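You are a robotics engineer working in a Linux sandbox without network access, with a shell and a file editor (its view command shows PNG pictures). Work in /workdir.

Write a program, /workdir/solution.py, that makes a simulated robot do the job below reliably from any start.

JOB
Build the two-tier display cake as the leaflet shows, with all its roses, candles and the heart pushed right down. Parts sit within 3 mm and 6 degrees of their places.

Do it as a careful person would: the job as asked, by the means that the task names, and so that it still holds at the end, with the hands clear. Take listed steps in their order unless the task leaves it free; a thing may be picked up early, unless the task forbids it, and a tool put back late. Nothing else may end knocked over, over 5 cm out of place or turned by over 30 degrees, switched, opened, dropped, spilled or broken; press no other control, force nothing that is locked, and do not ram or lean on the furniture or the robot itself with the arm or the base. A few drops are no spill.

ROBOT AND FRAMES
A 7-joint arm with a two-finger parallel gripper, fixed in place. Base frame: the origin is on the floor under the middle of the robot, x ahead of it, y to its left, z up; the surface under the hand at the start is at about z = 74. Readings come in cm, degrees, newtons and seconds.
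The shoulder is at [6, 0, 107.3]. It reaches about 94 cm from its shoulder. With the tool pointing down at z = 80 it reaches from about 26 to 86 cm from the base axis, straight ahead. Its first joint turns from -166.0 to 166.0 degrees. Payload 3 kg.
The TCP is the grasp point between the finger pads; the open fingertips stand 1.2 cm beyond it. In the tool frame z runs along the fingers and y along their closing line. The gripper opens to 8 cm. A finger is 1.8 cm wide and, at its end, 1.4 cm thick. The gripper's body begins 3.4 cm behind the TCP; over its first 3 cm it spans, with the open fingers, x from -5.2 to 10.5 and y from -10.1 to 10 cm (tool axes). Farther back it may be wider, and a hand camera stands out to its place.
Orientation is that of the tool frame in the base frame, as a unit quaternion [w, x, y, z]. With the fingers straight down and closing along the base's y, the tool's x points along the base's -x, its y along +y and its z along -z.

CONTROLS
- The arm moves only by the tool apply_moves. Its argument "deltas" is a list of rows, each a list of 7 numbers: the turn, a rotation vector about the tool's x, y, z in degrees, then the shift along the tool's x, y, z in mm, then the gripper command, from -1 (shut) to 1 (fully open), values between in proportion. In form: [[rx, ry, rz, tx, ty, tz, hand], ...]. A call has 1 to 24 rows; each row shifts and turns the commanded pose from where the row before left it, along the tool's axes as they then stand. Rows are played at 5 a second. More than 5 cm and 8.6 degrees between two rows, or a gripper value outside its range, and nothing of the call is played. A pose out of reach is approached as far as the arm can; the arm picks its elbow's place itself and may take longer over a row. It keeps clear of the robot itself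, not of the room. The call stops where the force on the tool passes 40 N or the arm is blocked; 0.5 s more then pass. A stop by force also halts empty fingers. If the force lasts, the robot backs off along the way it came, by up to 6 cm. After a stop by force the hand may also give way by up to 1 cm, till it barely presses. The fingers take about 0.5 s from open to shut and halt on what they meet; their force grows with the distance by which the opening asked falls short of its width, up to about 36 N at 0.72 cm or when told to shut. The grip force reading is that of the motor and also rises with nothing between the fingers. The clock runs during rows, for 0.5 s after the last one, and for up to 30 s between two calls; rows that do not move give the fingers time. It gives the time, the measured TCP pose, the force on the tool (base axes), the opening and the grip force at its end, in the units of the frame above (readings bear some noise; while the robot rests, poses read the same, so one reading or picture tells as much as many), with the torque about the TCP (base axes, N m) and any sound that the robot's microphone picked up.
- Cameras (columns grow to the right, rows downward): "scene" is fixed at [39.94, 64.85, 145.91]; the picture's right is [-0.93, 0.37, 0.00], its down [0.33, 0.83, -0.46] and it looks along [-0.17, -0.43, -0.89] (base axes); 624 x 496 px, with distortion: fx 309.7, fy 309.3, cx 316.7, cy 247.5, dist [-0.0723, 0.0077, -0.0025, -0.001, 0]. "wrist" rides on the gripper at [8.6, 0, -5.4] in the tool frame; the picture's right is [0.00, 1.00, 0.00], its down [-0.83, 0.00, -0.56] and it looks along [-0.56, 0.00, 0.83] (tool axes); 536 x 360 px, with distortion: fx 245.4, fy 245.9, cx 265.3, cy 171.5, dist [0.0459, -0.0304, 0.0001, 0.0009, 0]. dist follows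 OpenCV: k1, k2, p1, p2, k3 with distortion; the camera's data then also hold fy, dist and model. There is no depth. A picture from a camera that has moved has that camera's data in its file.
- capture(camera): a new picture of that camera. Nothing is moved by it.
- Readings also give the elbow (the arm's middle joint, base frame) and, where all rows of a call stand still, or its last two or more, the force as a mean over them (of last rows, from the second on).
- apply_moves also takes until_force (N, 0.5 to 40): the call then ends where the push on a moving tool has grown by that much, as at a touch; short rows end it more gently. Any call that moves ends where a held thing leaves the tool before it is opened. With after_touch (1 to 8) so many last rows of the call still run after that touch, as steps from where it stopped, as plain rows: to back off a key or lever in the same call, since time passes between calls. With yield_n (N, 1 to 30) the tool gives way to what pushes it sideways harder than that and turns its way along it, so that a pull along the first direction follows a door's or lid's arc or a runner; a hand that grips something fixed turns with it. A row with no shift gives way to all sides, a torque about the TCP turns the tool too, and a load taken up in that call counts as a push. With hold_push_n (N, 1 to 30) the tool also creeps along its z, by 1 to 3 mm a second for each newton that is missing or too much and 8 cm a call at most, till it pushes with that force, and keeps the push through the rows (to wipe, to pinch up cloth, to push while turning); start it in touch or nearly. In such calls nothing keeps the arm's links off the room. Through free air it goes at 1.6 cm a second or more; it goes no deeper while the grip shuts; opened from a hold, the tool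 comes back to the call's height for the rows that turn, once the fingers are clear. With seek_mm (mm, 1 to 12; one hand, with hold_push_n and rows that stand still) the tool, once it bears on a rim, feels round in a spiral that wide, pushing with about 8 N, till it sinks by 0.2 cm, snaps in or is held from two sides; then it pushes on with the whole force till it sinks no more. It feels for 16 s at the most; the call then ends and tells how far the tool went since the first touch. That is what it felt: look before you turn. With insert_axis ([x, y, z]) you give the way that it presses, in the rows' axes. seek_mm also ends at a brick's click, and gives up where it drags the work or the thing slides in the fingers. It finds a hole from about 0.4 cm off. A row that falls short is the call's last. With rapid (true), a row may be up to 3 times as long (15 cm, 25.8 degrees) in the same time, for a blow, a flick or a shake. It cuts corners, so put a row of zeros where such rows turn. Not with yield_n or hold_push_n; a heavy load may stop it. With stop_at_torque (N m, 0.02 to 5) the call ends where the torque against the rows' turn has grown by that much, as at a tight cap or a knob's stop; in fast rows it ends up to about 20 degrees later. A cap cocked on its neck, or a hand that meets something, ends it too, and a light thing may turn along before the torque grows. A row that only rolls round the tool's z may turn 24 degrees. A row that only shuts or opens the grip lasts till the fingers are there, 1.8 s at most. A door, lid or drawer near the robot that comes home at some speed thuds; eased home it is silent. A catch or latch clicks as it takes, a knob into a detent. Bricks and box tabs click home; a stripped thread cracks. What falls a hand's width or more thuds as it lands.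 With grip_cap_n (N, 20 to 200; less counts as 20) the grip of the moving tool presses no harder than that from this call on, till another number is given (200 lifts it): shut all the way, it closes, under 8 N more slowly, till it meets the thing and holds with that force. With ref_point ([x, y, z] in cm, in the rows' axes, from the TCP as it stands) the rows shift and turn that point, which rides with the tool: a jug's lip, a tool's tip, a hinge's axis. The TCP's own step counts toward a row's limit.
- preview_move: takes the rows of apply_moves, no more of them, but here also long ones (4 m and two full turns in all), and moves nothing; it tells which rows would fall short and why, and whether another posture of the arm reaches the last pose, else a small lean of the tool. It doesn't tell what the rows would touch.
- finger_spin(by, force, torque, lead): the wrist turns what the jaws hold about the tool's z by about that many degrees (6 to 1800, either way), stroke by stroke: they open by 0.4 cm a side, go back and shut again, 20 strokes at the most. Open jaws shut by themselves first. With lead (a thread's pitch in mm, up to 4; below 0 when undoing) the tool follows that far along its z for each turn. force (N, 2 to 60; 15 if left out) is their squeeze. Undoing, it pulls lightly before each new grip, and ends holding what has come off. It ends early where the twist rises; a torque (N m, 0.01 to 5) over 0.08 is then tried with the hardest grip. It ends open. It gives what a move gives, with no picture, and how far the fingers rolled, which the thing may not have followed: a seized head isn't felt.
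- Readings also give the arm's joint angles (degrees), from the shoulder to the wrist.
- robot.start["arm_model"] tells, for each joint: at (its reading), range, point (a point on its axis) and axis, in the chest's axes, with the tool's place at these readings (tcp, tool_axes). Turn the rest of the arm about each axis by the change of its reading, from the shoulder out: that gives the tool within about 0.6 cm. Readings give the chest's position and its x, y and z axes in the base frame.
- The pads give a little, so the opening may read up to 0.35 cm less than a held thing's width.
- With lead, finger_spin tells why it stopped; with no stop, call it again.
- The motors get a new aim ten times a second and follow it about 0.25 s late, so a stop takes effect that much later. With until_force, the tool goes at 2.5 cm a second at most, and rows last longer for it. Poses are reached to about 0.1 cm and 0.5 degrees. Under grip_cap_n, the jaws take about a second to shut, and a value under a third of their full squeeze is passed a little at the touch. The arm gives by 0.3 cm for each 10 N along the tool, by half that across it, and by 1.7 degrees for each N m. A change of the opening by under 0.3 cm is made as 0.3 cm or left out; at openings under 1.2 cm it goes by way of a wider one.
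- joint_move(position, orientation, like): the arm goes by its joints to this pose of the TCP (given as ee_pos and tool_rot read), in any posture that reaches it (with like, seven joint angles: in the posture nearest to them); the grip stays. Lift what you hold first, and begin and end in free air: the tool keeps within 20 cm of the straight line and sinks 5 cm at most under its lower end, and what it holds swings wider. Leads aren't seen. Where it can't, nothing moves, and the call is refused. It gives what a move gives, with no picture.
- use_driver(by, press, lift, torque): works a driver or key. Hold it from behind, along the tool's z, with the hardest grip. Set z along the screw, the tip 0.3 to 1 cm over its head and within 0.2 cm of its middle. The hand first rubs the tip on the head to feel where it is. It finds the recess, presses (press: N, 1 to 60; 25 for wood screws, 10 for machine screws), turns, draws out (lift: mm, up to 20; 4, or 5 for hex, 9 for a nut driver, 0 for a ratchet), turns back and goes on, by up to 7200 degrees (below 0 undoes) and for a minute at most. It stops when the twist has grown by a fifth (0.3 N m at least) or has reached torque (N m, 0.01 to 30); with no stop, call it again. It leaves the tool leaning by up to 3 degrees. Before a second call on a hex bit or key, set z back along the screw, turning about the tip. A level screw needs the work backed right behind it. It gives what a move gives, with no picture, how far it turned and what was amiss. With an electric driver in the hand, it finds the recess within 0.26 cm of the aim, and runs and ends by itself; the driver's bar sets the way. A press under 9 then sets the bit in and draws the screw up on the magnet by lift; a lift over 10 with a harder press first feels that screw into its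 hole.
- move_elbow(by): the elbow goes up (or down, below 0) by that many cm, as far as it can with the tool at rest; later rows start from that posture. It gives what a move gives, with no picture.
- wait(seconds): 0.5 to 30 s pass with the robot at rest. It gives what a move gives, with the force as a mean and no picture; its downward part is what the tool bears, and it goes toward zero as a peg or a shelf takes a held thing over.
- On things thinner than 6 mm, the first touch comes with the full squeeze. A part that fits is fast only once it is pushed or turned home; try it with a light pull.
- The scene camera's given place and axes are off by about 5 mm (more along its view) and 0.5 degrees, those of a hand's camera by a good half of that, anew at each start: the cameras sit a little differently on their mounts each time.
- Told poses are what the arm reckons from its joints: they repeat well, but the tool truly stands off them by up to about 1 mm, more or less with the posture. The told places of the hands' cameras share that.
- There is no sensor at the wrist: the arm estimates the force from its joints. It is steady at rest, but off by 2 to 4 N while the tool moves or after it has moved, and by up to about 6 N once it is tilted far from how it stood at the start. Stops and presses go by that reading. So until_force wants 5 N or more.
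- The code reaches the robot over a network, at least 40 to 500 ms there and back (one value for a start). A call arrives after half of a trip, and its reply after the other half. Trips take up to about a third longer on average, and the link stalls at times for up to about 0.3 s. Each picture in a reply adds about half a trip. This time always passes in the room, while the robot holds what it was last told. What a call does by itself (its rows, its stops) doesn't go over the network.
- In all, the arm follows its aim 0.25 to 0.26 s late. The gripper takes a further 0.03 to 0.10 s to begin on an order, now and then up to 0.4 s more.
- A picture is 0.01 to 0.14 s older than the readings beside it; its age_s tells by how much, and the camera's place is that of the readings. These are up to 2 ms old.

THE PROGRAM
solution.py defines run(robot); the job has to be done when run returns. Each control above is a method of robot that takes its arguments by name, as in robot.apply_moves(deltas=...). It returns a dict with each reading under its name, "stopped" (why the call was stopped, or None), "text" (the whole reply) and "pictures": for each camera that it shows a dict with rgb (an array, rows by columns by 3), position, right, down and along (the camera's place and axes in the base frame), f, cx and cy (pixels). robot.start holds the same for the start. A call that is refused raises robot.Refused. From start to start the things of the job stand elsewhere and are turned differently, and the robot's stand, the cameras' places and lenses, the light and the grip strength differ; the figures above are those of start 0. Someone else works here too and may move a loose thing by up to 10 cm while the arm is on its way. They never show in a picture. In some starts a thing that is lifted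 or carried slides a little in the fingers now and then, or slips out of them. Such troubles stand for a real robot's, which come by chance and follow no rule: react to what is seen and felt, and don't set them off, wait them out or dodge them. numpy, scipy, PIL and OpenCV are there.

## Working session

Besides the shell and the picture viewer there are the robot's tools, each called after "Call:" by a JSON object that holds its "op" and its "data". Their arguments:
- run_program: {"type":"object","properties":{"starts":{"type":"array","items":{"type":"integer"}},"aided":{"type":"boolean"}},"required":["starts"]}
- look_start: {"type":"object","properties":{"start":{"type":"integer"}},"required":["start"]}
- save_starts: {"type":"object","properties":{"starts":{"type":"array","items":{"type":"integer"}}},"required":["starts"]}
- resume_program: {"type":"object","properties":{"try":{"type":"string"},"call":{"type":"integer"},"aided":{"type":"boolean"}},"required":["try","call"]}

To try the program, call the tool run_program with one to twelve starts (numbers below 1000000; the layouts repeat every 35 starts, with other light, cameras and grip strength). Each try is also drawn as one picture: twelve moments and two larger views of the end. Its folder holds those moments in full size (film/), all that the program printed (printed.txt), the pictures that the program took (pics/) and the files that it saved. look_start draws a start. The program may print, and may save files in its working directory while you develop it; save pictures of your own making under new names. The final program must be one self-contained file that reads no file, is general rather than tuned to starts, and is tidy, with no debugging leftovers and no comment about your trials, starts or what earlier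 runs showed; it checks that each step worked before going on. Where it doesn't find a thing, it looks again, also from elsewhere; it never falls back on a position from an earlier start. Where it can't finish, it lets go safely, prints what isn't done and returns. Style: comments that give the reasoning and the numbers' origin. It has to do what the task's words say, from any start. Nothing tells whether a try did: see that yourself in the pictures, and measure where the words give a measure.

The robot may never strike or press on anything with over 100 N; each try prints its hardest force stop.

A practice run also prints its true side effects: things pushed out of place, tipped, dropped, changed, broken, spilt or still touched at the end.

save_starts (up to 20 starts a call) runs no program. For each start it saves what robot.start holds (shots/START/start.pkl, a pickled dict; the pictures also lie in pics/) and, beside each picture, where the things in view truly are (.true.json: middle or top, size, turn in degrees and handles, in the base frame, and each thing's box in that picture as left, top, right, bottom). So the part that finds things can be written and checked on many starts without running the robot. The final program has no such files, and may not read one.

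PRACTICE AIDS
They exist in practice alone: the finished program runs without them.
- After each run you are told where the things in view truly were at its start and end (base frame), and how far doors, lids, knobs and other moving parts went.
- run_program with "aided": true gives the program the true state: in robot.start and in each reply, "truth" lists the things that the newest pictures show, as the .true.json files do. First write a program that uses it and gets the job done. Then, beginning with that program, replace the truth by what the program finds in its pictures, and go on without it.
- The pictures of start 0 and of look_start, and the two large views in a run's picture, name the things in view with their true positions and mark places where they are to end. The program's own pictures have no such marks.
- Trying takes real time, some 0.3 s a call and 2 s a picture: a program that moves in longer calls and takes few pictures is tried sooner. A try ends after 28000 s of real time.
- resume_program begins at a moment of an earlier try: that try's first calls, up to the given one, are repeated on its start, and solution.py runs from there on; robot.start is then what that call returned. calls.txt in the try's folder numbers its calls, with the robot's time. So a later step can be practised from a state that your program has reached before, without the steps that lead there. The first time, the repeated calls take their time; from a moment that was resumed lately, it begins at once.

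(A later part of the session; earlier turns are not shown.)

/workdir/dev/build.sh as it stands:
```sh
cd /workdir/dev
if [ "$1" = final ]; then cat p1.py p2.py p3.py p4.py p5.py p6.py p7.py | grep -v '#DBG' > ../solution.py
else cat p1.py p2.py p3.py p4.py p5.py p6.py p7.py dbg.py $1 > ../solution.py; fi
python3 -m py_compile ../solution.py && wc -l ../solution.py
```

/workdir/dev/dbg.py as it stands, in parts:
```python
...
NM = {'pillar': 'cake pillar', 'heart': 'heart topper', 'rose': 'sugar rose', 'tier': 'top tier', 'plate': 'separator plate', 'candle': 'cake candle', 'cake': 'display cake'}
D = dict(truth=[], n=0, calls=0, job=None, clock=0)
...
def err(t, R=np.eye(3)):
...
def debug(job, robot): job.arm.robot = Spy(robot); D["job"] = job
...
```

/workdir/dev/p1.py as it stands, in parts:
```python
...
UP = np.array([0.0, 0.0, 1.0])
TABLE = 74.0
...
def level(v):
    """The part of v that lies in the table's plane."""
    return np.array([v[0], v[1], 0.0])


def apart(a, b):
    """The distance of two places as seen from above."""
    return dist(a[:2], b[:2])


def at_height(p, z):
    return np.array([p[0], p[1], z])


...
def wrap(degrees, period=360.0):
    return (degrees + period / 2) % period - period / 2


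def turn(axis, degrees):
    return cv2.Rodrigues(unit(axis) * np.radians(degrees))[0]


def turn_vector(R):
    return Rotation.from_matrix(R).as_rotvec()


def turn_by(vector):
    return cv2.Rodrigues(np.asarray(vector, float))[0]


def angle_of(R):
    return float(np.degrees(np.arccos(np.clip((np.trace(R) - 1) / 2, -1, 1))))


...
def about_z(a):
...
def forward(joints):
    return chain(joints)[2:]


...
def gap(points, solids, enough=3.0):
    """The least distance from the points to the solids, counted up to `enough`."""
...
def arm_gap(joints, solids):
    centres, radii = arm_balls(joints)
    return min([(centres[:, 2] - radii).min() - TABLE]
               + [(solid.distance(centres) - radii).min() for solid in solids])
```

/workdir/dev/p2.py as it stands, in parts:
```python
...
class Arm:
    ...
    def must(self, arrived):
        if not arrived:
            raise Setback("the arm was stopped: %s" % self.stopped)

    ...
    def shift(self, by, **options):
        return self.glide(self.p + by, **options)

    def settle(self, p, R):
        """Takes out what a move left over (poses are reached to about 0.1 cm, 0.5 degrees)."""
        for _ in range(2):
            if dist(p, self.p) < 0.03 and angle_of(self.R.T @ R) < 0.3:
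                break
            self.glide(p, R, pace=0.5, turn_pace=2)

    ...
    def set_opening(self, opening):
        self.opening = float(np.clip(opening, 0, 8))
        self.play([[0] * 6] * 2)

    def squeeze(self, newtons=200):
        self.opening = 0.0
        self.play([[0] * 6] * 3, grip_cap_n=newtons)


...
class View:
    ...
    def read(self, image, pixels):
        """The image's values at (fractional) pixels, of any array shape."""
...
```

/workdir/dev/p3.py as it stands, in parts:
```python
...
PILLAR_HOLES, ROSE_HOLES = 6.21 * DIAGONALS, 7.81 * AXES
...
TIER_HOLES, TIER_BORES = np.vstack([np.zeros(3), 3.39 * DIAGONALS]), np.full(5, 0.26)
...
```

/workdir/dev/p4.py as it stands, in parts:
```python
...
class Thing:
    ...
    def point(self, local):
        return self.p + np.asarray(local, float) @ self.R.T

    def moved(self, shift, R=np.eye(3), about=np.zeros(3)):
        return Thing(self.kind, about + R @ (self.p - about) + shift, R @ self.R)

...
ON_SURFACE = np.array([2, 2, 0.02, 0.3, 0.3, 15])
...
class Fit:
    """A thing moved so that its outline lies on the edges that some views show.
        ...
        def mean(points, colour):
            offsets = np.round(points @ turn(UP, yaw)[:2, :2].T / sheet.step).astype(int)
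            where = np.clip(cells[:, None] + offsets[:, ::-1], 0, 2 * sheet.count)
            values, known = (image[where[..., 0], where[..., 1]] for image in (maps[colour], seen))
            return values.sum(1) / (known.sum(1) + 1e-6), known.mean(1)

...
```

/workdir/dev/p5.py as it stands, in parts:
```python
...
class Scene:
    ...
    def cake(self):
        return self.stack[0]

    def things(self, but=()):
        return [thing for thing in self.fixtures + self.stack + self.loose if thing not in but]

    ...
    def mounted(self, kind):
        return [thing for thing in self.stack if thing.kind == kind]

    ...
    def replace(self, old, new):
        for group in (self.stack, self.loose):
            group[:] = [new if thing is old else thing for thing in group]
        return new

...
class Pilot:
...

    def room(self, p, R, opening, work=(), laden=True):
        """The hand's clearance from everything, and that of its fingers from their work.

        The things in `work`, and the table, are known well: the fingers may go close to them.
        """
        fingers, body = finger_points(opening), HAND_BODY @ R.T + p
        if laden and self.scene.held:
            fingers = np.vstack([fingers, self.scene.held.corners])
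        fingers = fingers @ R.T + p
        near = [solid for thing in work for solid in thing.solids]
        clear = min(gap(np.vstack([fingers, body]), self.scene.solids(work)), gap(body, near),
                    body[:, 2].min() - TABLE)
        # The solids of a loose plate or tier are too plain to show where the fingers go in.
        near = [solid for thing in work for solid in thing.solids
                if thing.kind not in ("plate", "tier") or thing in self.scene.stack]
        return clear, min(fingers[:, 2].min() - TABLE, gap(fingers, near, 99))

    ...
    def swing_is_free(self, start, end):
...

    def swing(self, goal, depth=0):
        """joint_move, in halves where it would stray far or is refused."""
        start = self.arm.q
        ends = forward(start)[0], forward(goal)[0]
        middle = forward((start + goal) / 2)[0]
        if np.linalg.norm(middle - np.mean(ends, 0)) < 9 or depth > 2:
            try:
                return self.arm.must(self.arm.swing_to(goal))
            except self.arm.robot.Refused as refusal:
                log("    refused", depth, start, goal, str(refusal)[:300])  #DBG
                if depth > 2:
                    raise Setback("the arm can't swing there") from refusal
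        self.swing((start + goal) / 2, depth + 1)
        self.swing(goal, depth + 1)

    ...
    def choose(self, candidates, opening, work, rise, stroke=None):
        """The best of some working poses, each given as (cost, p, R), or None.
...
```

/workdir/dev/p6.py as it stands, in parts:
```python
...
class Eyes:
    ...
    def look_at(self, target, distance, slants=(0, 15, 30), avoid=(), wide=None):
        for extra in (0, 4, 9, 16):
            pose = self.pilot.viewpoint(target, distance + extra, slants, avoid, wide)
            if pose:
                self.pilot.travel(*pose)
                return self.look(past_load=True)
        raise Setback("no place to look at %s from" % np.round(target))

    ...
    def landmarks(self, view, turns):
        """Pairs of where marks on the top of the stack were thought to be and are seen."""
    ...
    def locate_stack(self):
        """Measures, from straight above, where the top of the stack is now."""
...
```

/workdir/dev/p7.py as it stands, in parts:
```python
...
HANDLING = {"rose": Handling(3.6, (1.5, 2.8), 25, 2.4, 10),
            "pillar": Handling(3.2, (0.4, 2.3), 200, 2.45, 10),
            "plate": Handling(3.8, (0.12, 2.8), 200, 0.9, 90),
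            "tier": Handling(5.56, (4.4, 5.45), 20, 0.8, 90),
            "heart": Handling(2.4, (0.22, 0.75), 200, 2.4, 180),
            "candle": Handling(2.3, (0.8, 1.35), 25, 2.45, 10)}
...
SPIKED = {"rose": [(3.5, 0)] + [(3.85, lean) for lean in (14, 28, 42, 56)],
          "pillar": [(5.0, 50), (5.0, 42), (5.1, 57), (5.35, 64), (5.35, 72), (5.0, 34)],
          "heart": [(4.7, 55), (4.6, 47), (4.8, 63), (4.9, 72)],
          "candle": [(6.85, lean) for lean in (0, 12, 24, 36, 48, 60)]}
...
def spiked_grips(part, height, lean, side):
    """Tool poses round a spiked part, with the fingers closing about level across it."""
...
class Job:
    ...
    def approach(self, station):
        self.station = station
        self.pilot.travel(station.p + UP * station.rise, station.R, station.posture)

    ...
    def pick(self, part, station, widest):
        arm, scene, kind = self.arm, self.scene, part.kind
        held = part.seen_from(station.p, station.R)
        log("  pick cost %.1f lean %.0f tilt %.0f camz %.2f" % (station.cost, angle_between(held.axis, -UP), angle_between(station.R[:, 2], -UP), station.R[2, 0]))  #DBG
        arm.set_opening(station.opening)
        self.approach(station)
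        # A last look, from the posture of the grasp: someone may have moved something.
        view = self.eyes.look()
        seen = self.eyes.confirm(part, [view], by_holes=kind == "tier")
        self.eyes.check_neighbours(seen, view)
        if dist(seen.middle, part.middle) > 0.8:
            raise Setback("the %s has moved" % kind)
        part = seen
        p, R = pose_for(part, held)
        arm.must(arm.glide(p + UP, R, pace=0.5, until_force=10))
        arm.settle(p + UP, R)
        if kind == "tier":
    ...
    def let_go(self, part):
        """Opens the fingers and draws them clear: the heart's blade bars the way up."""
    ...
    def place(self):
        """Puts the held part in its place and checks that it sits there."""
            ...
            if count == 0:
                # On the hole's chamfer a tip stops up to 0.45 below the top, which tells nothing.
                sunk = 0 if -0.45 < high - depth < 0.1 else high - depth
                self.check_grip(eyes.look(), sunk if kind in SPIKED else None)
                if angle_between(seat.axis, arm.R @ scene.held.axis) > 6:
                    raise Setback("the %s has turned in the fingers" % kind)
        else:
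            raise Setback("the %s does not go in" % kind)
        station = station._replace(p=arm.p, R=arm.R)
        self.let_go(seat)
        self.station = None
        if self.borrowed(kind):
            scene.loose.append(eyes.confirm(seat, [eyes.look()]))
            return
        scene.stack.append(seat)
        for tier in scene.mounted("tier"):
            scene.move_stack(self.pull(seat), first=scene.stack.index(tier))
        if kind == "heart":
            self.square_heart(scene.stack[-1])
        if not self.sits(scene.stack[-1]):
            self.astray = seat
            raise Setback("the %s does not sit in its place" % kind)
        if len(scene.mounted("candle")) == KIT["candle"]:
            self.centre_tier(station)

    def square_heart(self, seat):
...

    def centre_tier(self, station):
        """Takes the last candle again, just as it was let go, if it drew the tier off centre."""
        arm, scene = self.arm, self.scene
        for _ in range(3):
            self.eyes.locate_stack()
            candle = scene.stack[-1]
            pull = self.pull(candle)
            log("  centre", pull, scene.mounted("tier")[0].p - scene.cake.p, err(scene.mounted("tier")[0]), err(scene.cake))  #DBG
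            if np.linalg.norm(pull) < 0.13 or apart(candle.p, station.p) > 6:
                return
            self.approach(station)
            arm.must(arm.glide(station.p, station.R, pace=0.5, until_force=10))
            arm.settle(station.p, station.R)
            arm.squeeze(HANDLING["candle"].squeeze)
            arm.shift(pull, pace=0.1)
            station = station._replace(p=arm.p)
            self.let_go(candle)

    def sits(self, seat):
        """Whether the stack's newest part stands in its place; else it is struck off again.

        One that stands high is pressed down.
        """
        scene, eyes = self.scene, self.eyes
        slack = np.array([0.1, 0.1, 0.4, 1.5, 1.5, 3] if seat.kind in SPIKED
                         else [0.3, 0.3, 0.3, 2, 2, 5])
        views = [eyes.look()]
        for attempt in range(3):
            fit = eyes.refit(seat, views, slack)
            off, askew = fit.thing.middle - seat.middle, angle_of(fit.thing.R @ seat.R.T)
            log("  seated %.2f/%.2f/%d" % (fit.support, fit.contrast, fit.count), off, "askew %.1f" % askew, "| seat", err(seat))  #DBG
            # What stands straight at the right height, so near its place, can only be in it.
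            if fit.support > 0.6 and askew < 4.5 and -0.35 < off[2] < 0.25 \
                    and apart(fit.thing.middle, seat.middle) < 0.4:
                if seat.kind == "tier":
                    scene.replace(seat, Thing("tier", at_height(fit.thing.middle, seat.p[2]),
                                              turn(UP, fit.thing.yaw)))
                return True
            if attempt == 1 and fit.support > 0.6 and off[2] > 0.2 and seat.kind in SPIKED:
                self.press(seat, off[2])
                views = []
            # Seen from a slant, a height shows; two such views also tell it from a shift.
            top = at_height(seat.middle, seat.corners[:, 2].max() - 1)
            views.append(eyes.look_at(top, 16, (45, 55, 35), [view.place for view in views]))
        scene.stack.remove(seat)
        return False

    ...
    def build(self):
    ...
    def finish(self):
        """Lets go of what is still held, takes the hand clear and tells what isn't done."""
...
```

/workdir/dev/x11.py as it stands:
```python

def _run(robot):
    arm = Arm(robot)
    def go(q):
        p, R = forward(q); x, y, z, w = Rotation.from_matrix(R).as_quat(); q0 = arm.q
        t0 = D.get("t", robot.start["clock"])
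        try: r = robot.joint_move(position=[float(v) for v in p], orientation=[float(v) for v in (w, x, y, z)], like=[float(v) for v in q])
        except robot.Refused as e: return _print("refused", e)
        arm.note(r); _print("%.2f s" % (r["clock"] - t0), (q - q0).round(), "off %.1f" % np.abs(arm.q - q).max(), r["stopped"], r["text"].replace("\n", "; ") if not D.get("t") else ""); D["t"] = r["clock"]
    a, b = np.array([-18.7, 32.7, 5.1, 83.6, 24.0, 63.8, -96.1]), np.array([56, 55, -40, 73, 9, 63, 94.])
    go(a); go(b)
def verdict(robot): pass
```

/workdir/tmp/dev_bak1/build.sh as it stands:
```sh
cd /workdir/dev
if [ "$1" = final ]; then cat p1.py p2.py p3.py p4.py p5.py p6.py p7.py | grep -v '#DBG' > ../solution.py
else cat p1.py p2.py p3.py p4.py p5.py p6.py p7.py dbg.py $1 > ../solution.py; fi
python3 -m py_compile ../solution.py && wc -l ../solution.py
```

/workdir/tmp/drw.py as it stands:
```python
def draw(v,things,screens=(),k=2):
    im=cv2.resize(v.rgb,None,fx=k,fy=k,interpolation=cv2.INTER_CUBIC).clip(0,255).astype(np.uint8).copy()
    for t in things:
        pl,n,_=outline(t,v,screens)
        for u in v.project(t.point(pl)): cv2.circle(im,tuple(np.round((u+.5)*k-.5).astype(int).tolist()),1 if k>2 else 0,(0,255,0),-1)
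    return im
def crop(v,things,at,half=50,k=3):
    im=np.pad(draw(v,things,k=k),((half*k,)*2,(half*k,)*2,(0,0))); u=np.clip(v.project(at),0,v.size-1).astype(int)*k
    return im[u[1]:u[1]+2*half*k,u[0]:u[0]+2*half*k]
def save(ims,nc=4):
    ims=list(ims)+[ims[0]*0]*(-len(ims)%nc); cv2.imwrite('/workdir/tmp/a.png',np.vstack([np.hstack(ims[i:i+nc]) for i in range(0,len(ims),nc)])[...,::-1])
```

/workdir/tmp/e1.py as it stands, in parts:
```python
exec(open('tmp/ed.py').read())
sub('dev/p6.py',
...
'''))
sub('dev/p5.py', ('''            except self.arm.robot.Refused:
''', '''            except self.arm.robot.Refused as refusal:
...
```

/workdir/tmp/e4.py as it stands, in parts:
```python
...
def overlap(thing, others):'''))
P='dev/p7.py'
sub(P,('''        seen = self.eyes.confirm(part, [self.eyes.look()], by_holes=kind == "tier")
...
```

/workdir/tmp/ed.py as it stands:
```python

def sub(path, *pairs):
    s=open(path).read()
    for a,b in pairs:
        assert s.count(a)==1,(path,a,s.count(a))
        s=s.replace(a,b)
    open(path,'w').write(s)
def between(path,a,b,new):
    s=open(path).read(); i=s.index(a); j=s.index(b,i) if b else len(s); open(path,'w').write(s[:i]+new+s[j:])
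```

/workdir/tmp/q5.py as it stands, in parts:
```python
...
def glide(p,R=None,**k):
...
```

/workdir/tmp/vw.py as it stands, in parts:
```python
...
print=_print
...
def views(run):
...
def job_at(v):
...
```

```bash
cd /workdir; export OMP_NUM_THREADS=1; python3 - <<'EOF'
exec(open('tmp/ed.py').read())
sub('dev/p5.py',
('''    def room(self, p, R, opening, work=(), laden=True):
        """The hand's clearance from everything, and that of its fingers from their work.
''','''    def room(self, p, R, opening, work=(), laden=True, enough=3.0):
        """The hand's clearance from everything, and that of its fingers from their work.
'''),
('''        clear = min(gap(np.vstack([fingers, body]), self.scene.solids(work)), gap(body, near),
                    body[:, 2].min() - TABLE)
''','''        clear = min(gap(np.vstack([fingers, body]), self.scene.solids(work), enough),
                    gap(body, near, enough), body[:, 2].min() - TABLE)
'''),
('''    def swing(self, goal, depth=0):
        """joint_move, in halves where it would stray far or is refused."""
        start = self.arm.q
        ends = forward(start)[0], forward(goal)[0]
        middle = forward((start + goal) / 2)[0]
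        if np.linalg.norm(middle - np.mean(ends, 0)) < 9 or depth > 2:
''','''    def leaves_leeway(self, start, goal):
        """Whether a swing is still free if the tool takes the shortest way, in place or in turn.

        Swings are planned with evenly turning joints, but joint_move promises only its ends.
        """
        (p0, R0), (p1, R1) = forward(start), forward(goal)
        vector, solids = turn_vector(R0.T @ R1), self.scene.solids()
        for t in np.linspace(0, 1, 13)[1:-1]:
            q = start + (goal - start) * t
            p, R = forward(q)
            bow, twist = dist(p, p0 + (p1 - p0) * t), angle_of(R.T @ R0 @ turn_by(vector * t))
            # A twist carries the wrist, 30 cm behind the TCP, farthest; 1 cm is to be left over.
            needed = bow + 30 * np.radians(twist) + 1
            clear, height = self.room(p, R, self.arm.width, enough=needed)
            if bow > 9 or min(clear, height - 4, arm_gap(q, solids)) < needed:
                return False
        return True

    def swing(self, goal, depth=0):
        """joint_move, in halves where it might stray into something or is refused."""
        start = self.arm.q
        if depth > 2 or self.leaves_leeway(start, goal):
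            log("    deep swing", self.leaves_leeway(start, goal)) if depth > 2 else 0  #DBG
'''))
sub('dev/p7.py',('''                return
            self.approach(station)
            arm.must(arm.glide(station.p, station.R, pace=0.5, until_force=10))
''','''                return
            arm.set_opening(station.opening)
            self.approach(station)
            arm.must(arm.glide(station.p, station.R, pace=0.5, until_force=10))
'''))
EOF
bash dev/build.sh; cat > tmp/q6.py <<'EOF'
exec(open('/workdir/tmp/vw.py').read().split("if __name__")[0])
import collections
log=lambda *a:0
for run in ['054_start94','053_start84']:
  V=views(run); C=collections.Counter(); t0=time.time()
  for i in range(10,len(V)-1):
    v,w=V[i],V[i+1]; j=job_at(v); a=j.arm
    if not j.pilot.swing_is_free(a.q,w.r['q']) or np.abs(a.q-w.r['q']).max()<40: continue
    n=[0]
    def sw(g): n[0]+=1; a.q=g; a.p,a.R=forward(g); return True
    a.swing_to=sw; j.pilot.swing(w.r['q']); C[n[0]]+=1
  print(run,sorted(C.items()),time.time()-t0)
EOF
python3 tmp/q6.py; python3 tmp/q5.py | sed 's/np.float64//g' | head -7
```

```text
2729 ../solution.py
054_start94 [(1, 19), (2, 19), (3, 1), (4, 1)] 4.509716033935547
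053_start84 [(1, 4), (2, 9)] 2.1444804668426514
glide [ 76.94 -11.71 100.54] body [3.5 1. ] fing [7.9 5. ] arm [6.8 0. ] n 21 [-17.  33.   4.  83.  24.  64. -96.]
swing [78.08 -1.67 94.95] body [ 6.8 20. ] fing [ 7.1 20. ] arm [14.4 20. ] n 21 [  1.  39.  -7.  80.  21.  64. -49.]
swing [77.77  8.61 91.09] body [ 3. 18.] fing [ 6.3 20. ] arm [11.6 18. ] n 21 [ 19.  44. -18.  78.  17.  64.  -1.]
swing [76.25 19.37 89.43] body [3.1 0. ] fing [6.3 1. ] arm [11.7  0. ] n 21 [ 38.  50. -29.  75.  13.  64.  46.]
swing [73.17 31.16 90.23] body [7.7 0. ] fing [10.6  0. ] arm [14.4  0. ] n 21 [ 56.  55. -40.  73.   9.  63.  94.]
glide [68.5  28.99 81.65] body [15.8 20. ] fing [14.2 19. ] arm [16.1 20. ] n 21 [ 61.  55. -39.  90.  10.  49.  96.]
glide [68.5  28.99 77.15] body [15.8  0. ] fing [14.2  0. ] arm [11.6 20. ] n 21 [ 60.  60. -37.  88.  11.  46.  97.]
```

```bash
cd /workdir; python3 - <<'EOF'
s=open('dev/x11.py').read()
s=s.replace("    go(a); go(b)\n","    D['t'] = robot.start['clock']\n    for t in (.25, .5, .75, 1, .75, .5, .25, 0): go(a + (b - a) * t)\n")
open('dev/x11.py','w').write(s)
EOF
bash dev/build.sh x11.py
```

```text
2742 ../solution.py
```

Call:
{"op": "resume_program", "data": {"try": "054_start94", "call": 570}}

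```text
start 94: the program ran to its end; ended at 1176 s after 8 calls; force stops 0; side effects: dc heart is still touched; picture: runs/060_start94/film.png
truly, at the start (base frame, cm): cake pillar middle [37.9, 22.4, 75.1], turned 12.0 degrees; sugar rose middle [47.0, -20.9, 76.7], turned -57.0 degrees; cake pillar middle [60.3, 18.0, 75.1], turned 179.0 degrees; sugar rose middle [49.9, -25.2, 76.7], turned -57.0 degrees; cake pillar middle [43.7, 13.2, 75.1], turned 96.0 degrees; sugar rose middle [52.7, -29.6, 76.7], turned -57.0 degrees; cake pillar middle [45.8, 36.4, 75.1], turned -153.0 degrees; sugar rose middle [51.4, -18.0, 76.7], turned -57.0 degrees; separator plate middle [68.7, 35.0, 77.6], turned -69.0 degrees; top tier middle [75.3, 18.8, 76.7], turned -90.0 degrees; heart topper middle [79.4, -6.1, 74.6], turned 10.0 degrees; cake candle middle [54.2, -22.4, 78.9], turned -57.0 degrees; cake candle middle [57.1, -26.7, 78.9], turned -57.0 degrees; cake candle middle [55.8, -15.2, 78.9], turned -57.0 degrees; cake candle middle [58.6, -19.5, 78.9], turned -57.0 degrees; pillar block middle [54.6, 26.5, 75.5], turned -90.0 degrees
truly, at the end (base frame, cm): sugar rose middle [71.5, 2.0, 81.9], turned -112.0 degrees; cake pillar middle [59.3, -2.4, 83.9], turned 170.0 degrees; sugar rose middle [55.9, 2.0, 81.9], turned 44.0 degrees; cake pillar middle [68.0, -2.4, 83.9], turned -128.0 degrees; sugar rose middle [63.6, -5.8, 81.9], turned -47.0 degrees; separator plate middle [63.7, 2.0, 87.8], turned -180.0 degrees; top tier middle [63.8, 2.1, 90.3], turned 180.0 degrees; heart topper middle [77.8, -7.5, 99.4], turned -15.0 degrees; cake candle middle [54.2, -22.3, 78.9], turned -57.0 degrees; cake candle middle [57.1, -26.7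, 78.9], turned -57.0 degrees; cake candle middle [47.0, -20.8, 78.9], turned -68.0 degrees; cake candle middle [52.8, -29.5, 78.9], turned -176.0 degrees; leaflet middle [93.5, 2.0, 87.3], turned -90.0 degrees; display cake middle [63.6, 2.0, 78.1], turned -90.0 degrees; decoration block middle [54.2, -22.3, 75.5], turned -57.0 degrees
2.20 s [ 19.   5. -11.  -3.  -4.  -0.  48.] off 2.2 None 
2.00 s [ 20.   6. -13.  -3.  -2.   0.  47.] off 3.0 None 
2.00 s [ 21.   6. -14.  -3.  -1.   0.  47.] off 2.7 None 
2.10 s [ 20.   6. -14.  -3.  -1.   0.  47.] off 1.3 None 
2.00 s [-18.  -5.  10.   3.   5.   0. -48.] off 2.2 None 
2.10 s [-17.  -5.   9.   3.   6.   0. -49.] off 2.0 None 
2.00 s [-17.  -5.   9.   3.   5.   0. -49.] off 0.4 None 
2.10 s [-19.  -6.  11.   2.   4.   0. -48.] off 0.4 None
```

```bash
cd /workdir; export OMP_NUM_THREADS=1; bash dev/build.sh >/dev/null; cat > tmp/q7.py <<'EOF'
exec(open('/workdir/tmp/vw.py').read().split("if __name__")[0])
log=lambda *a:0
def truth(V,upto):
    T={}
    for v in V[upto-45:upto+1]:
        for u in v.r['truth']:
            if u['name'] in (NM['rose'],NM['pillar'],NM['cake']) and u['centre'][2]>78: T[u['name'],tuple(np.round(np.array(u['centre'])/2))]=u
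    c=[u for u in T.values() if u['name']==NM['cake']][-1]; C=np.array(c['centre']); yaw=c['yaw']
    H=np.vstack([ROSE_HOLES,PILLAR_HOLES,np.zeros(3)])@turn(UP,yaw).T
    pr=[(h,level(np.array(u['centre'])-C)) for u in T.values() for h in H if np.linalg.norm(level(np.array(u['centre'])-C)-h)<.5]
    x=least_squares(lambda x:np.ravel([turn(UP,x[2])@h+level(x)-p for h,p in pr]),[0,0,0.]).x; C=level(C)+level(x); yaw+=x[2]
    U=[u for u in V[upto].r['truth'] if u['name'] in (NM['tier'],NM['heart'],NM['candle']) and u['centre'][2]>89]
    H=TIER_HOLES@turn(UP,yaw).T; pr=[(h,level(u['centre'])-C) for u in U for h in H if np.linalg.norm(level(u['centre'])-C-h)<.6]
    y=least_squares(lambda x:np.ravel([turn(UP,x[2])@h+level(x)-p for h,p in pr]),[0,0,0.]).x
    return C,yaw,y
rows=[]
for d in sorted(glob.glob('/workdir/runs/05[134]_start*')):
    run=d.split('/')[-1]; V=views(run)
    idx=[i for i,v in enumerate(V) if len(v.sc.mounted('candle'))>=3 and apart(v.place,v.sc.cake.p)<4.5 and 105<v.place[2]<113 and v.axes[2,2]<-.96]
    for i in idx[-2:]:
        v=V[i]; j=job_at(v); sc=j.scene; C,yaw,y=truth(V,i); tier=sc.mounted('tier')[0]
        pairs=j.eyes.landmarks(v,range(-4,5,2)); th,se=(np.array(s)[:,:2] for s in zip(*pairs)); a,b=th-th.mean(0),se-se.mean(0)
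        by=np.arctan2((a[:,0]*b[:,1]-a[:,1]*b[:,0]).sum(),(a*b).sum()+3)
        t=tier.moved(level(se.mean(0)-th.mean(0)),about_z(by),at_height(th.mean(0),0))
        screens=[s for th_ in sc.things((sc.cake,)) for s in th_.solids]
        f=Fit(sc.cake,[v],ON_SURFACE*[1,1,1,1,1,.01],screens)
        row=[*y[:2],y[2],*(t.p-sc.cake.p)[:2]-y[:2],*(t.p-f.thing.p)[:2]-y[:2],wrap(t.yaw-sc.cake.yaw,90)-y[2],*(sc.cake.p-C)[:2],*(f.thing.p-C)[:2],f.count]
        rows.append(row); print(run[4:],len(sc.mounted('candle')),np.array(row)) if i==idx[-1] else 0
R=np.array(rows); print('mean',R.mean(0)); print('std ',R.std(0))
EOF
python3 tmp/q7.py
```

```text
start82 4 [ 0.01  0.07 -0.61 -0.07 -0.06  0.02 -0.    0.53  0.15  0.02  0.06 -0.04 85.  ]
start85 4 [ 0.03  0.19  1.27  0.   -0.06  0.05 -0.04  0.22  0.03  0.08 -0.02  0.06 88.  ]
start86 4 [-0.04 -0.04  0.68  0.01 -0.02  0.1   0.02  0.09  0.02  0.   -0.07 -0.04 90.  ]
start87 4 [-0.08 -0.01  0.43 -0.02  0.01  0.03  0.01  0.61 -0.01 -0.03 -0.05 -0.03 95.  ]
mean [-0.02  0.08  0.44 -0.01 -0.03  0.05  0.    0.35  0.05  0.03 -0.02 -0.   89.6 ]
std  [0.04 0.1  0.61 0.03 0.03 0.03 0.02 0.19 0.06 0.05 0.05 0.05 3.26]
```

```bash
cd /workdir; export OMP_NUM_THREADS=1; sed -i 's/apart(v.place,v.sc.cake.p)<4.5 and 105<v.place\[2\]<113 and v.axes\[2,2\]<-.96/apart(v.place,v.sc.cake.p)<9.5 and 105<v.place[2]<116 and abs(dist(v.place,v.sc.mounted("tier")[0].point(UP*5.5))-17)<.5/; s/y\[2\],\*(t.p-sc.cake.p)/y[2],*(t.p-sc.cake.p)/; s/,f.count\]/,f.count,apart(v.place,sc.cake.p)]/' tmp/q7.py; python3 tmp/q7.py
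```

```text
start82 3 [-0.08  0.07 -0.61 -0.14 -0.13 -0.12 -0.11  0.95  0.15  0.02  0.14 -0.   51.    4.97]
start85 4 [ 0.03  0.19  1.27  0.   -0.06  0.05 -0.04  0.22  0.03  0.08 -0.02  0.06 88.    4.23]
start79 4 [ 0.02  0.06 -0.18 -0.03 -0.01 -0.05 -0.08 -0.17 -0.05 -0.02 -0.03  0.05 87.    8.37]
start80 4 [-0.08 -0.02 -1.39  0.03 -0.03 -0.04 -0.05 -0.01 -0.01 -0.01  0.06  0.02 90.    8.31]
start81 4 [-0.06 -0.   -1.79 -0.05  0.01 -0.06 -0.06  0.29  0.04  0.08  0.04  0.15 87.    8.57]
start83 4 [ 0.    0.02 -0.55 -0.01  0.06  0.02 -0.03 -0.03  0.05 -0.05  0.01  0.05 74.    8.87]
start84 4 [-0.06 -0.1  -1.19 -0.06 -0.02  0.02 -0.05  0.1  -0.02 -0.02 -0.09  0.   80.    8.37]
start86 4 [-0.04 -0.04  0.68  0.01 -0.02  0.1   0.02  0.09  0.02  0.   -0.07 -0.04 90.    4.44]
start87 4 [-0.08 -0.01  0.43 -0.02  0.01  0.03  0.01  0.61 -0.01 -0.03 -0.05 -0.03 95.    4.15]
start88 4 [-0.02 -0.1   0.   -0.02  0.01  0.05  0.03 -0.52 -0.06 -0.03 -0.13 -0.05 74.    8.69]
start89 4 [-0.03 -0.11  1.08  0.06  0.2   0.11  0.05 -0.01 -0.06 -0.06 -0.11  0.09 74.    8.09]
start90 4 [ 0.1  -0.06  1.28 -0.05  0.01 -0.04 -0.01 -0.35  0.08 -0.01  0.07  0.   54.    5.61]
start91 4 [ 0.06 -0.09  0.35 -0.05  0.03 -0.03  0.05 -0.67 -0.    0.02 -0.02 -0.   76.    8.37]
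start92 4 [ 0.12 -0.   -1.18 -0.04 -0.04  0.09  0.07  0.26  0.05 -0.08 -0.09 -0.18 88.    8.57]
start94 4 [ 0.14  0.12  1.01 -0.09 -0.03 -0.1  -0.07  0.12  0.12  0.03  0.14  0.07 91.    8.4 ]
start95 4 [ 0.02 -0.14 -1.92 -0.05 -0.    0.03 -0.01  0.43  0.05 -0.03 -0.02 -0.02 85.    8.58]
start96 4 [ 0.1   0.06 -0.91  0.04  0.   -0.01  0.06  0.19  0.    0.02  0.05 -0.04 75.    8.86]
mean [ 0.   -0.01 -0.16 -0.03  0.01 -0.01 -0.01  0.06  0.02 -0.    0.01  0.02 76.33  7.16]
std  [ 0.08  0.1   1.11  0.04  0.08  0.07  0.06  0.36  0.06  0.05  0.08  0.07 13.92  1.78]
```

```bash
cd /workdir; export OMP_NUM_THREADS=1; python3 - <<'EOF'
exec(open('tmp/ed.py').read())
between('dev/p7.py','    def centre_tier(self, station):','    def sits(self, seat):','''    def centre_tier(self):
        """Each spike nudged the tier: it is drawn back by the candle that stands farthest off."""
        arm, scene, handling = self.arm, self.scene, HANDLING["candle"]
        for _ in range(4):
            self.eyes.locate_stack()
            candle = max(scene.mounted("candle"), key=lambda one: np.linalg.norm(self.pull(one)))
            pull = self.pull(candle)
            log("  centre", pull, scene.mounted("tier")[0].p - scene.cake.p, err(scene.mounted("tier")[0]), err(scene.cake))  #DBG
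            # Half of the 3 mm allowed; the other half is for the errors of the picture.
            if np.linalg.norm(pull) < 0.15:
                return
            grips = [(cost + lean / 12, p, R) for height, lean in SPIKED["candle"][:3]
                     for cost, p, R in spiked_grips(candle, height, lean, 1)]
            station = self.pilot.choose(grips, handling.opening, [candle], 5.0)
            log("  centre station", station and station.cost)  #DBG
            if not station:
                return
            arm.set_opening(station.opening)
            self.approach(station)
            arm.must(arm.glide(station.p, station.R, pace=0.5, until_force=10))
            arm.settle(station.p, station.R)
            arm.squeeze(handling.squeeze)
            arm.shift(pull, pace=0.1)
            self.let_go(candle)

''')
sub('dev/p7.py',('            self.centre_tier(station)\n','            self.centre_tier()\n'),('        station = station._replace(p=arm.p, R=arm.R)\n        self.let_go(seat)','        self.let_go(seat)'))
EOF
grep -n 'def sits' dev/p7.py
cat > dev/x12.py <<'EOF'

def _run(robot):
    job = Job(robot); debug(job, robot); job.build()
    t = job.scene.mounted("tier")
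    if t:
        for d in (17, 21, 25): job.eyes.look_at(t[0].point(UP * 5.5), d)
    job.finish()
EOF
bash dev/build.sh x12.py
```

```text
747:    def sits(self, seat):
2741 ../solution.py
```

Call:
{"op": "run_program", "data": {"starts": [95], "aided": true}}

```text
start 95: the program ran to its end; ended at 1303 s after 685 calls; force stops 0; side effects: none; picture: runs/061_start95/film.png
truly, at the start (base frame, cm): cake pillar middle [38.4, 29.5, 75.1], turned -55.0 degrees; sugar rose middle [53.2, -29.9, 76.7], turned -66.0 degrees; cake pillar middle [46.9, 32.2, 75.1], turned 180.0 degrees; sugar rose middle [55.3, -34.7, 76.7], turned -66.0 degrees; cake pillar middle [51.3, 42.5, 75.1], turned -49.0 degrees; sugar rose middle [57.4, -39.5, 76.7], turned -66.0 degrees; cake pillar middle [79.4, -4.9, 75.1], turned 59.0 degrees; sugar rose middle [58.0, -27.8, 76.7], turned -66.0 degrees; separator plate middle [70.7, 31.1, 77.6], turned -93.0 degrees; top tier middle [75.0, 14.2, 76.7], turned -86.0 degrees; heart topper middle [72.4, -30.3, 74.6], turned 119.0 degrees; cake candle middle [60.1, -32.6, 78.9], turned -66.0 degrees; cake candle middle [62.2, -37.4, 78.9], turned -66.0 degrees; cake candle middle [62.8, -25.8, 78.9], turned -66.0 degrees; cake candle middle [64.8, -30.5, 78.9], turned -66.0 degrees; display cake middle [63.6, -3.0, 78.1], turned -90.0 degrees
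truly, at the end (base frame, cm): cake pillar middle [59.3, -7.4, 83.9], turned 161.0 degrees; cake pillar middle [68.0, -7.4, 83.9], turned -150.0 degrees; sugar rose middle [63.7, -10.8, 81.9], turned 123.0 degrees; sugar rose middle [63.7, 4.8, 81.9], turned -145.0 degrees; cake pillar middle [59.3, 1.3, 83.9], turned 51.0 degrees; sugar rose middle [55.8, -3.0, 81.9], turned 123.0 degrees; separator plate middle [63.7, -3.1, 87.8], turned 180.0 degrees; top tier middle [63.8, -3.1, 90.3], turned 180.0 degrees; heart topper middle [63.7, -3.1, 95.5], turned 92.0 degrees; cake candle middle [66.1, -5.5, 95.0], turned 7.0 degrees; cake candle middle [61.3, -0.6, 95.0], turned 143.0 degrees; cake candle middle [66.2, -0.7, 95.0], turned 35.0 degrees; cake candle middle [61.4, -5.5, 95.0], turned 163.0 degrees; display cake middle [63.6, -3.0, 78.1], turned -90.0 degrees; pillar block middle [54.6, 21.5, 75.5], turned -90.0 degrees; decoration block middle [60.1, -32.7, 75.5], turned -66.0 degrees
The cake is built.
VERDICT ro3 0.05 t0 | pi3 0.08 t0 | pl1 0.09 t0 y0 | ti1 0.17 t0 y0 | he1 0.09 t0 y2 | ca4 0.17 t0
```

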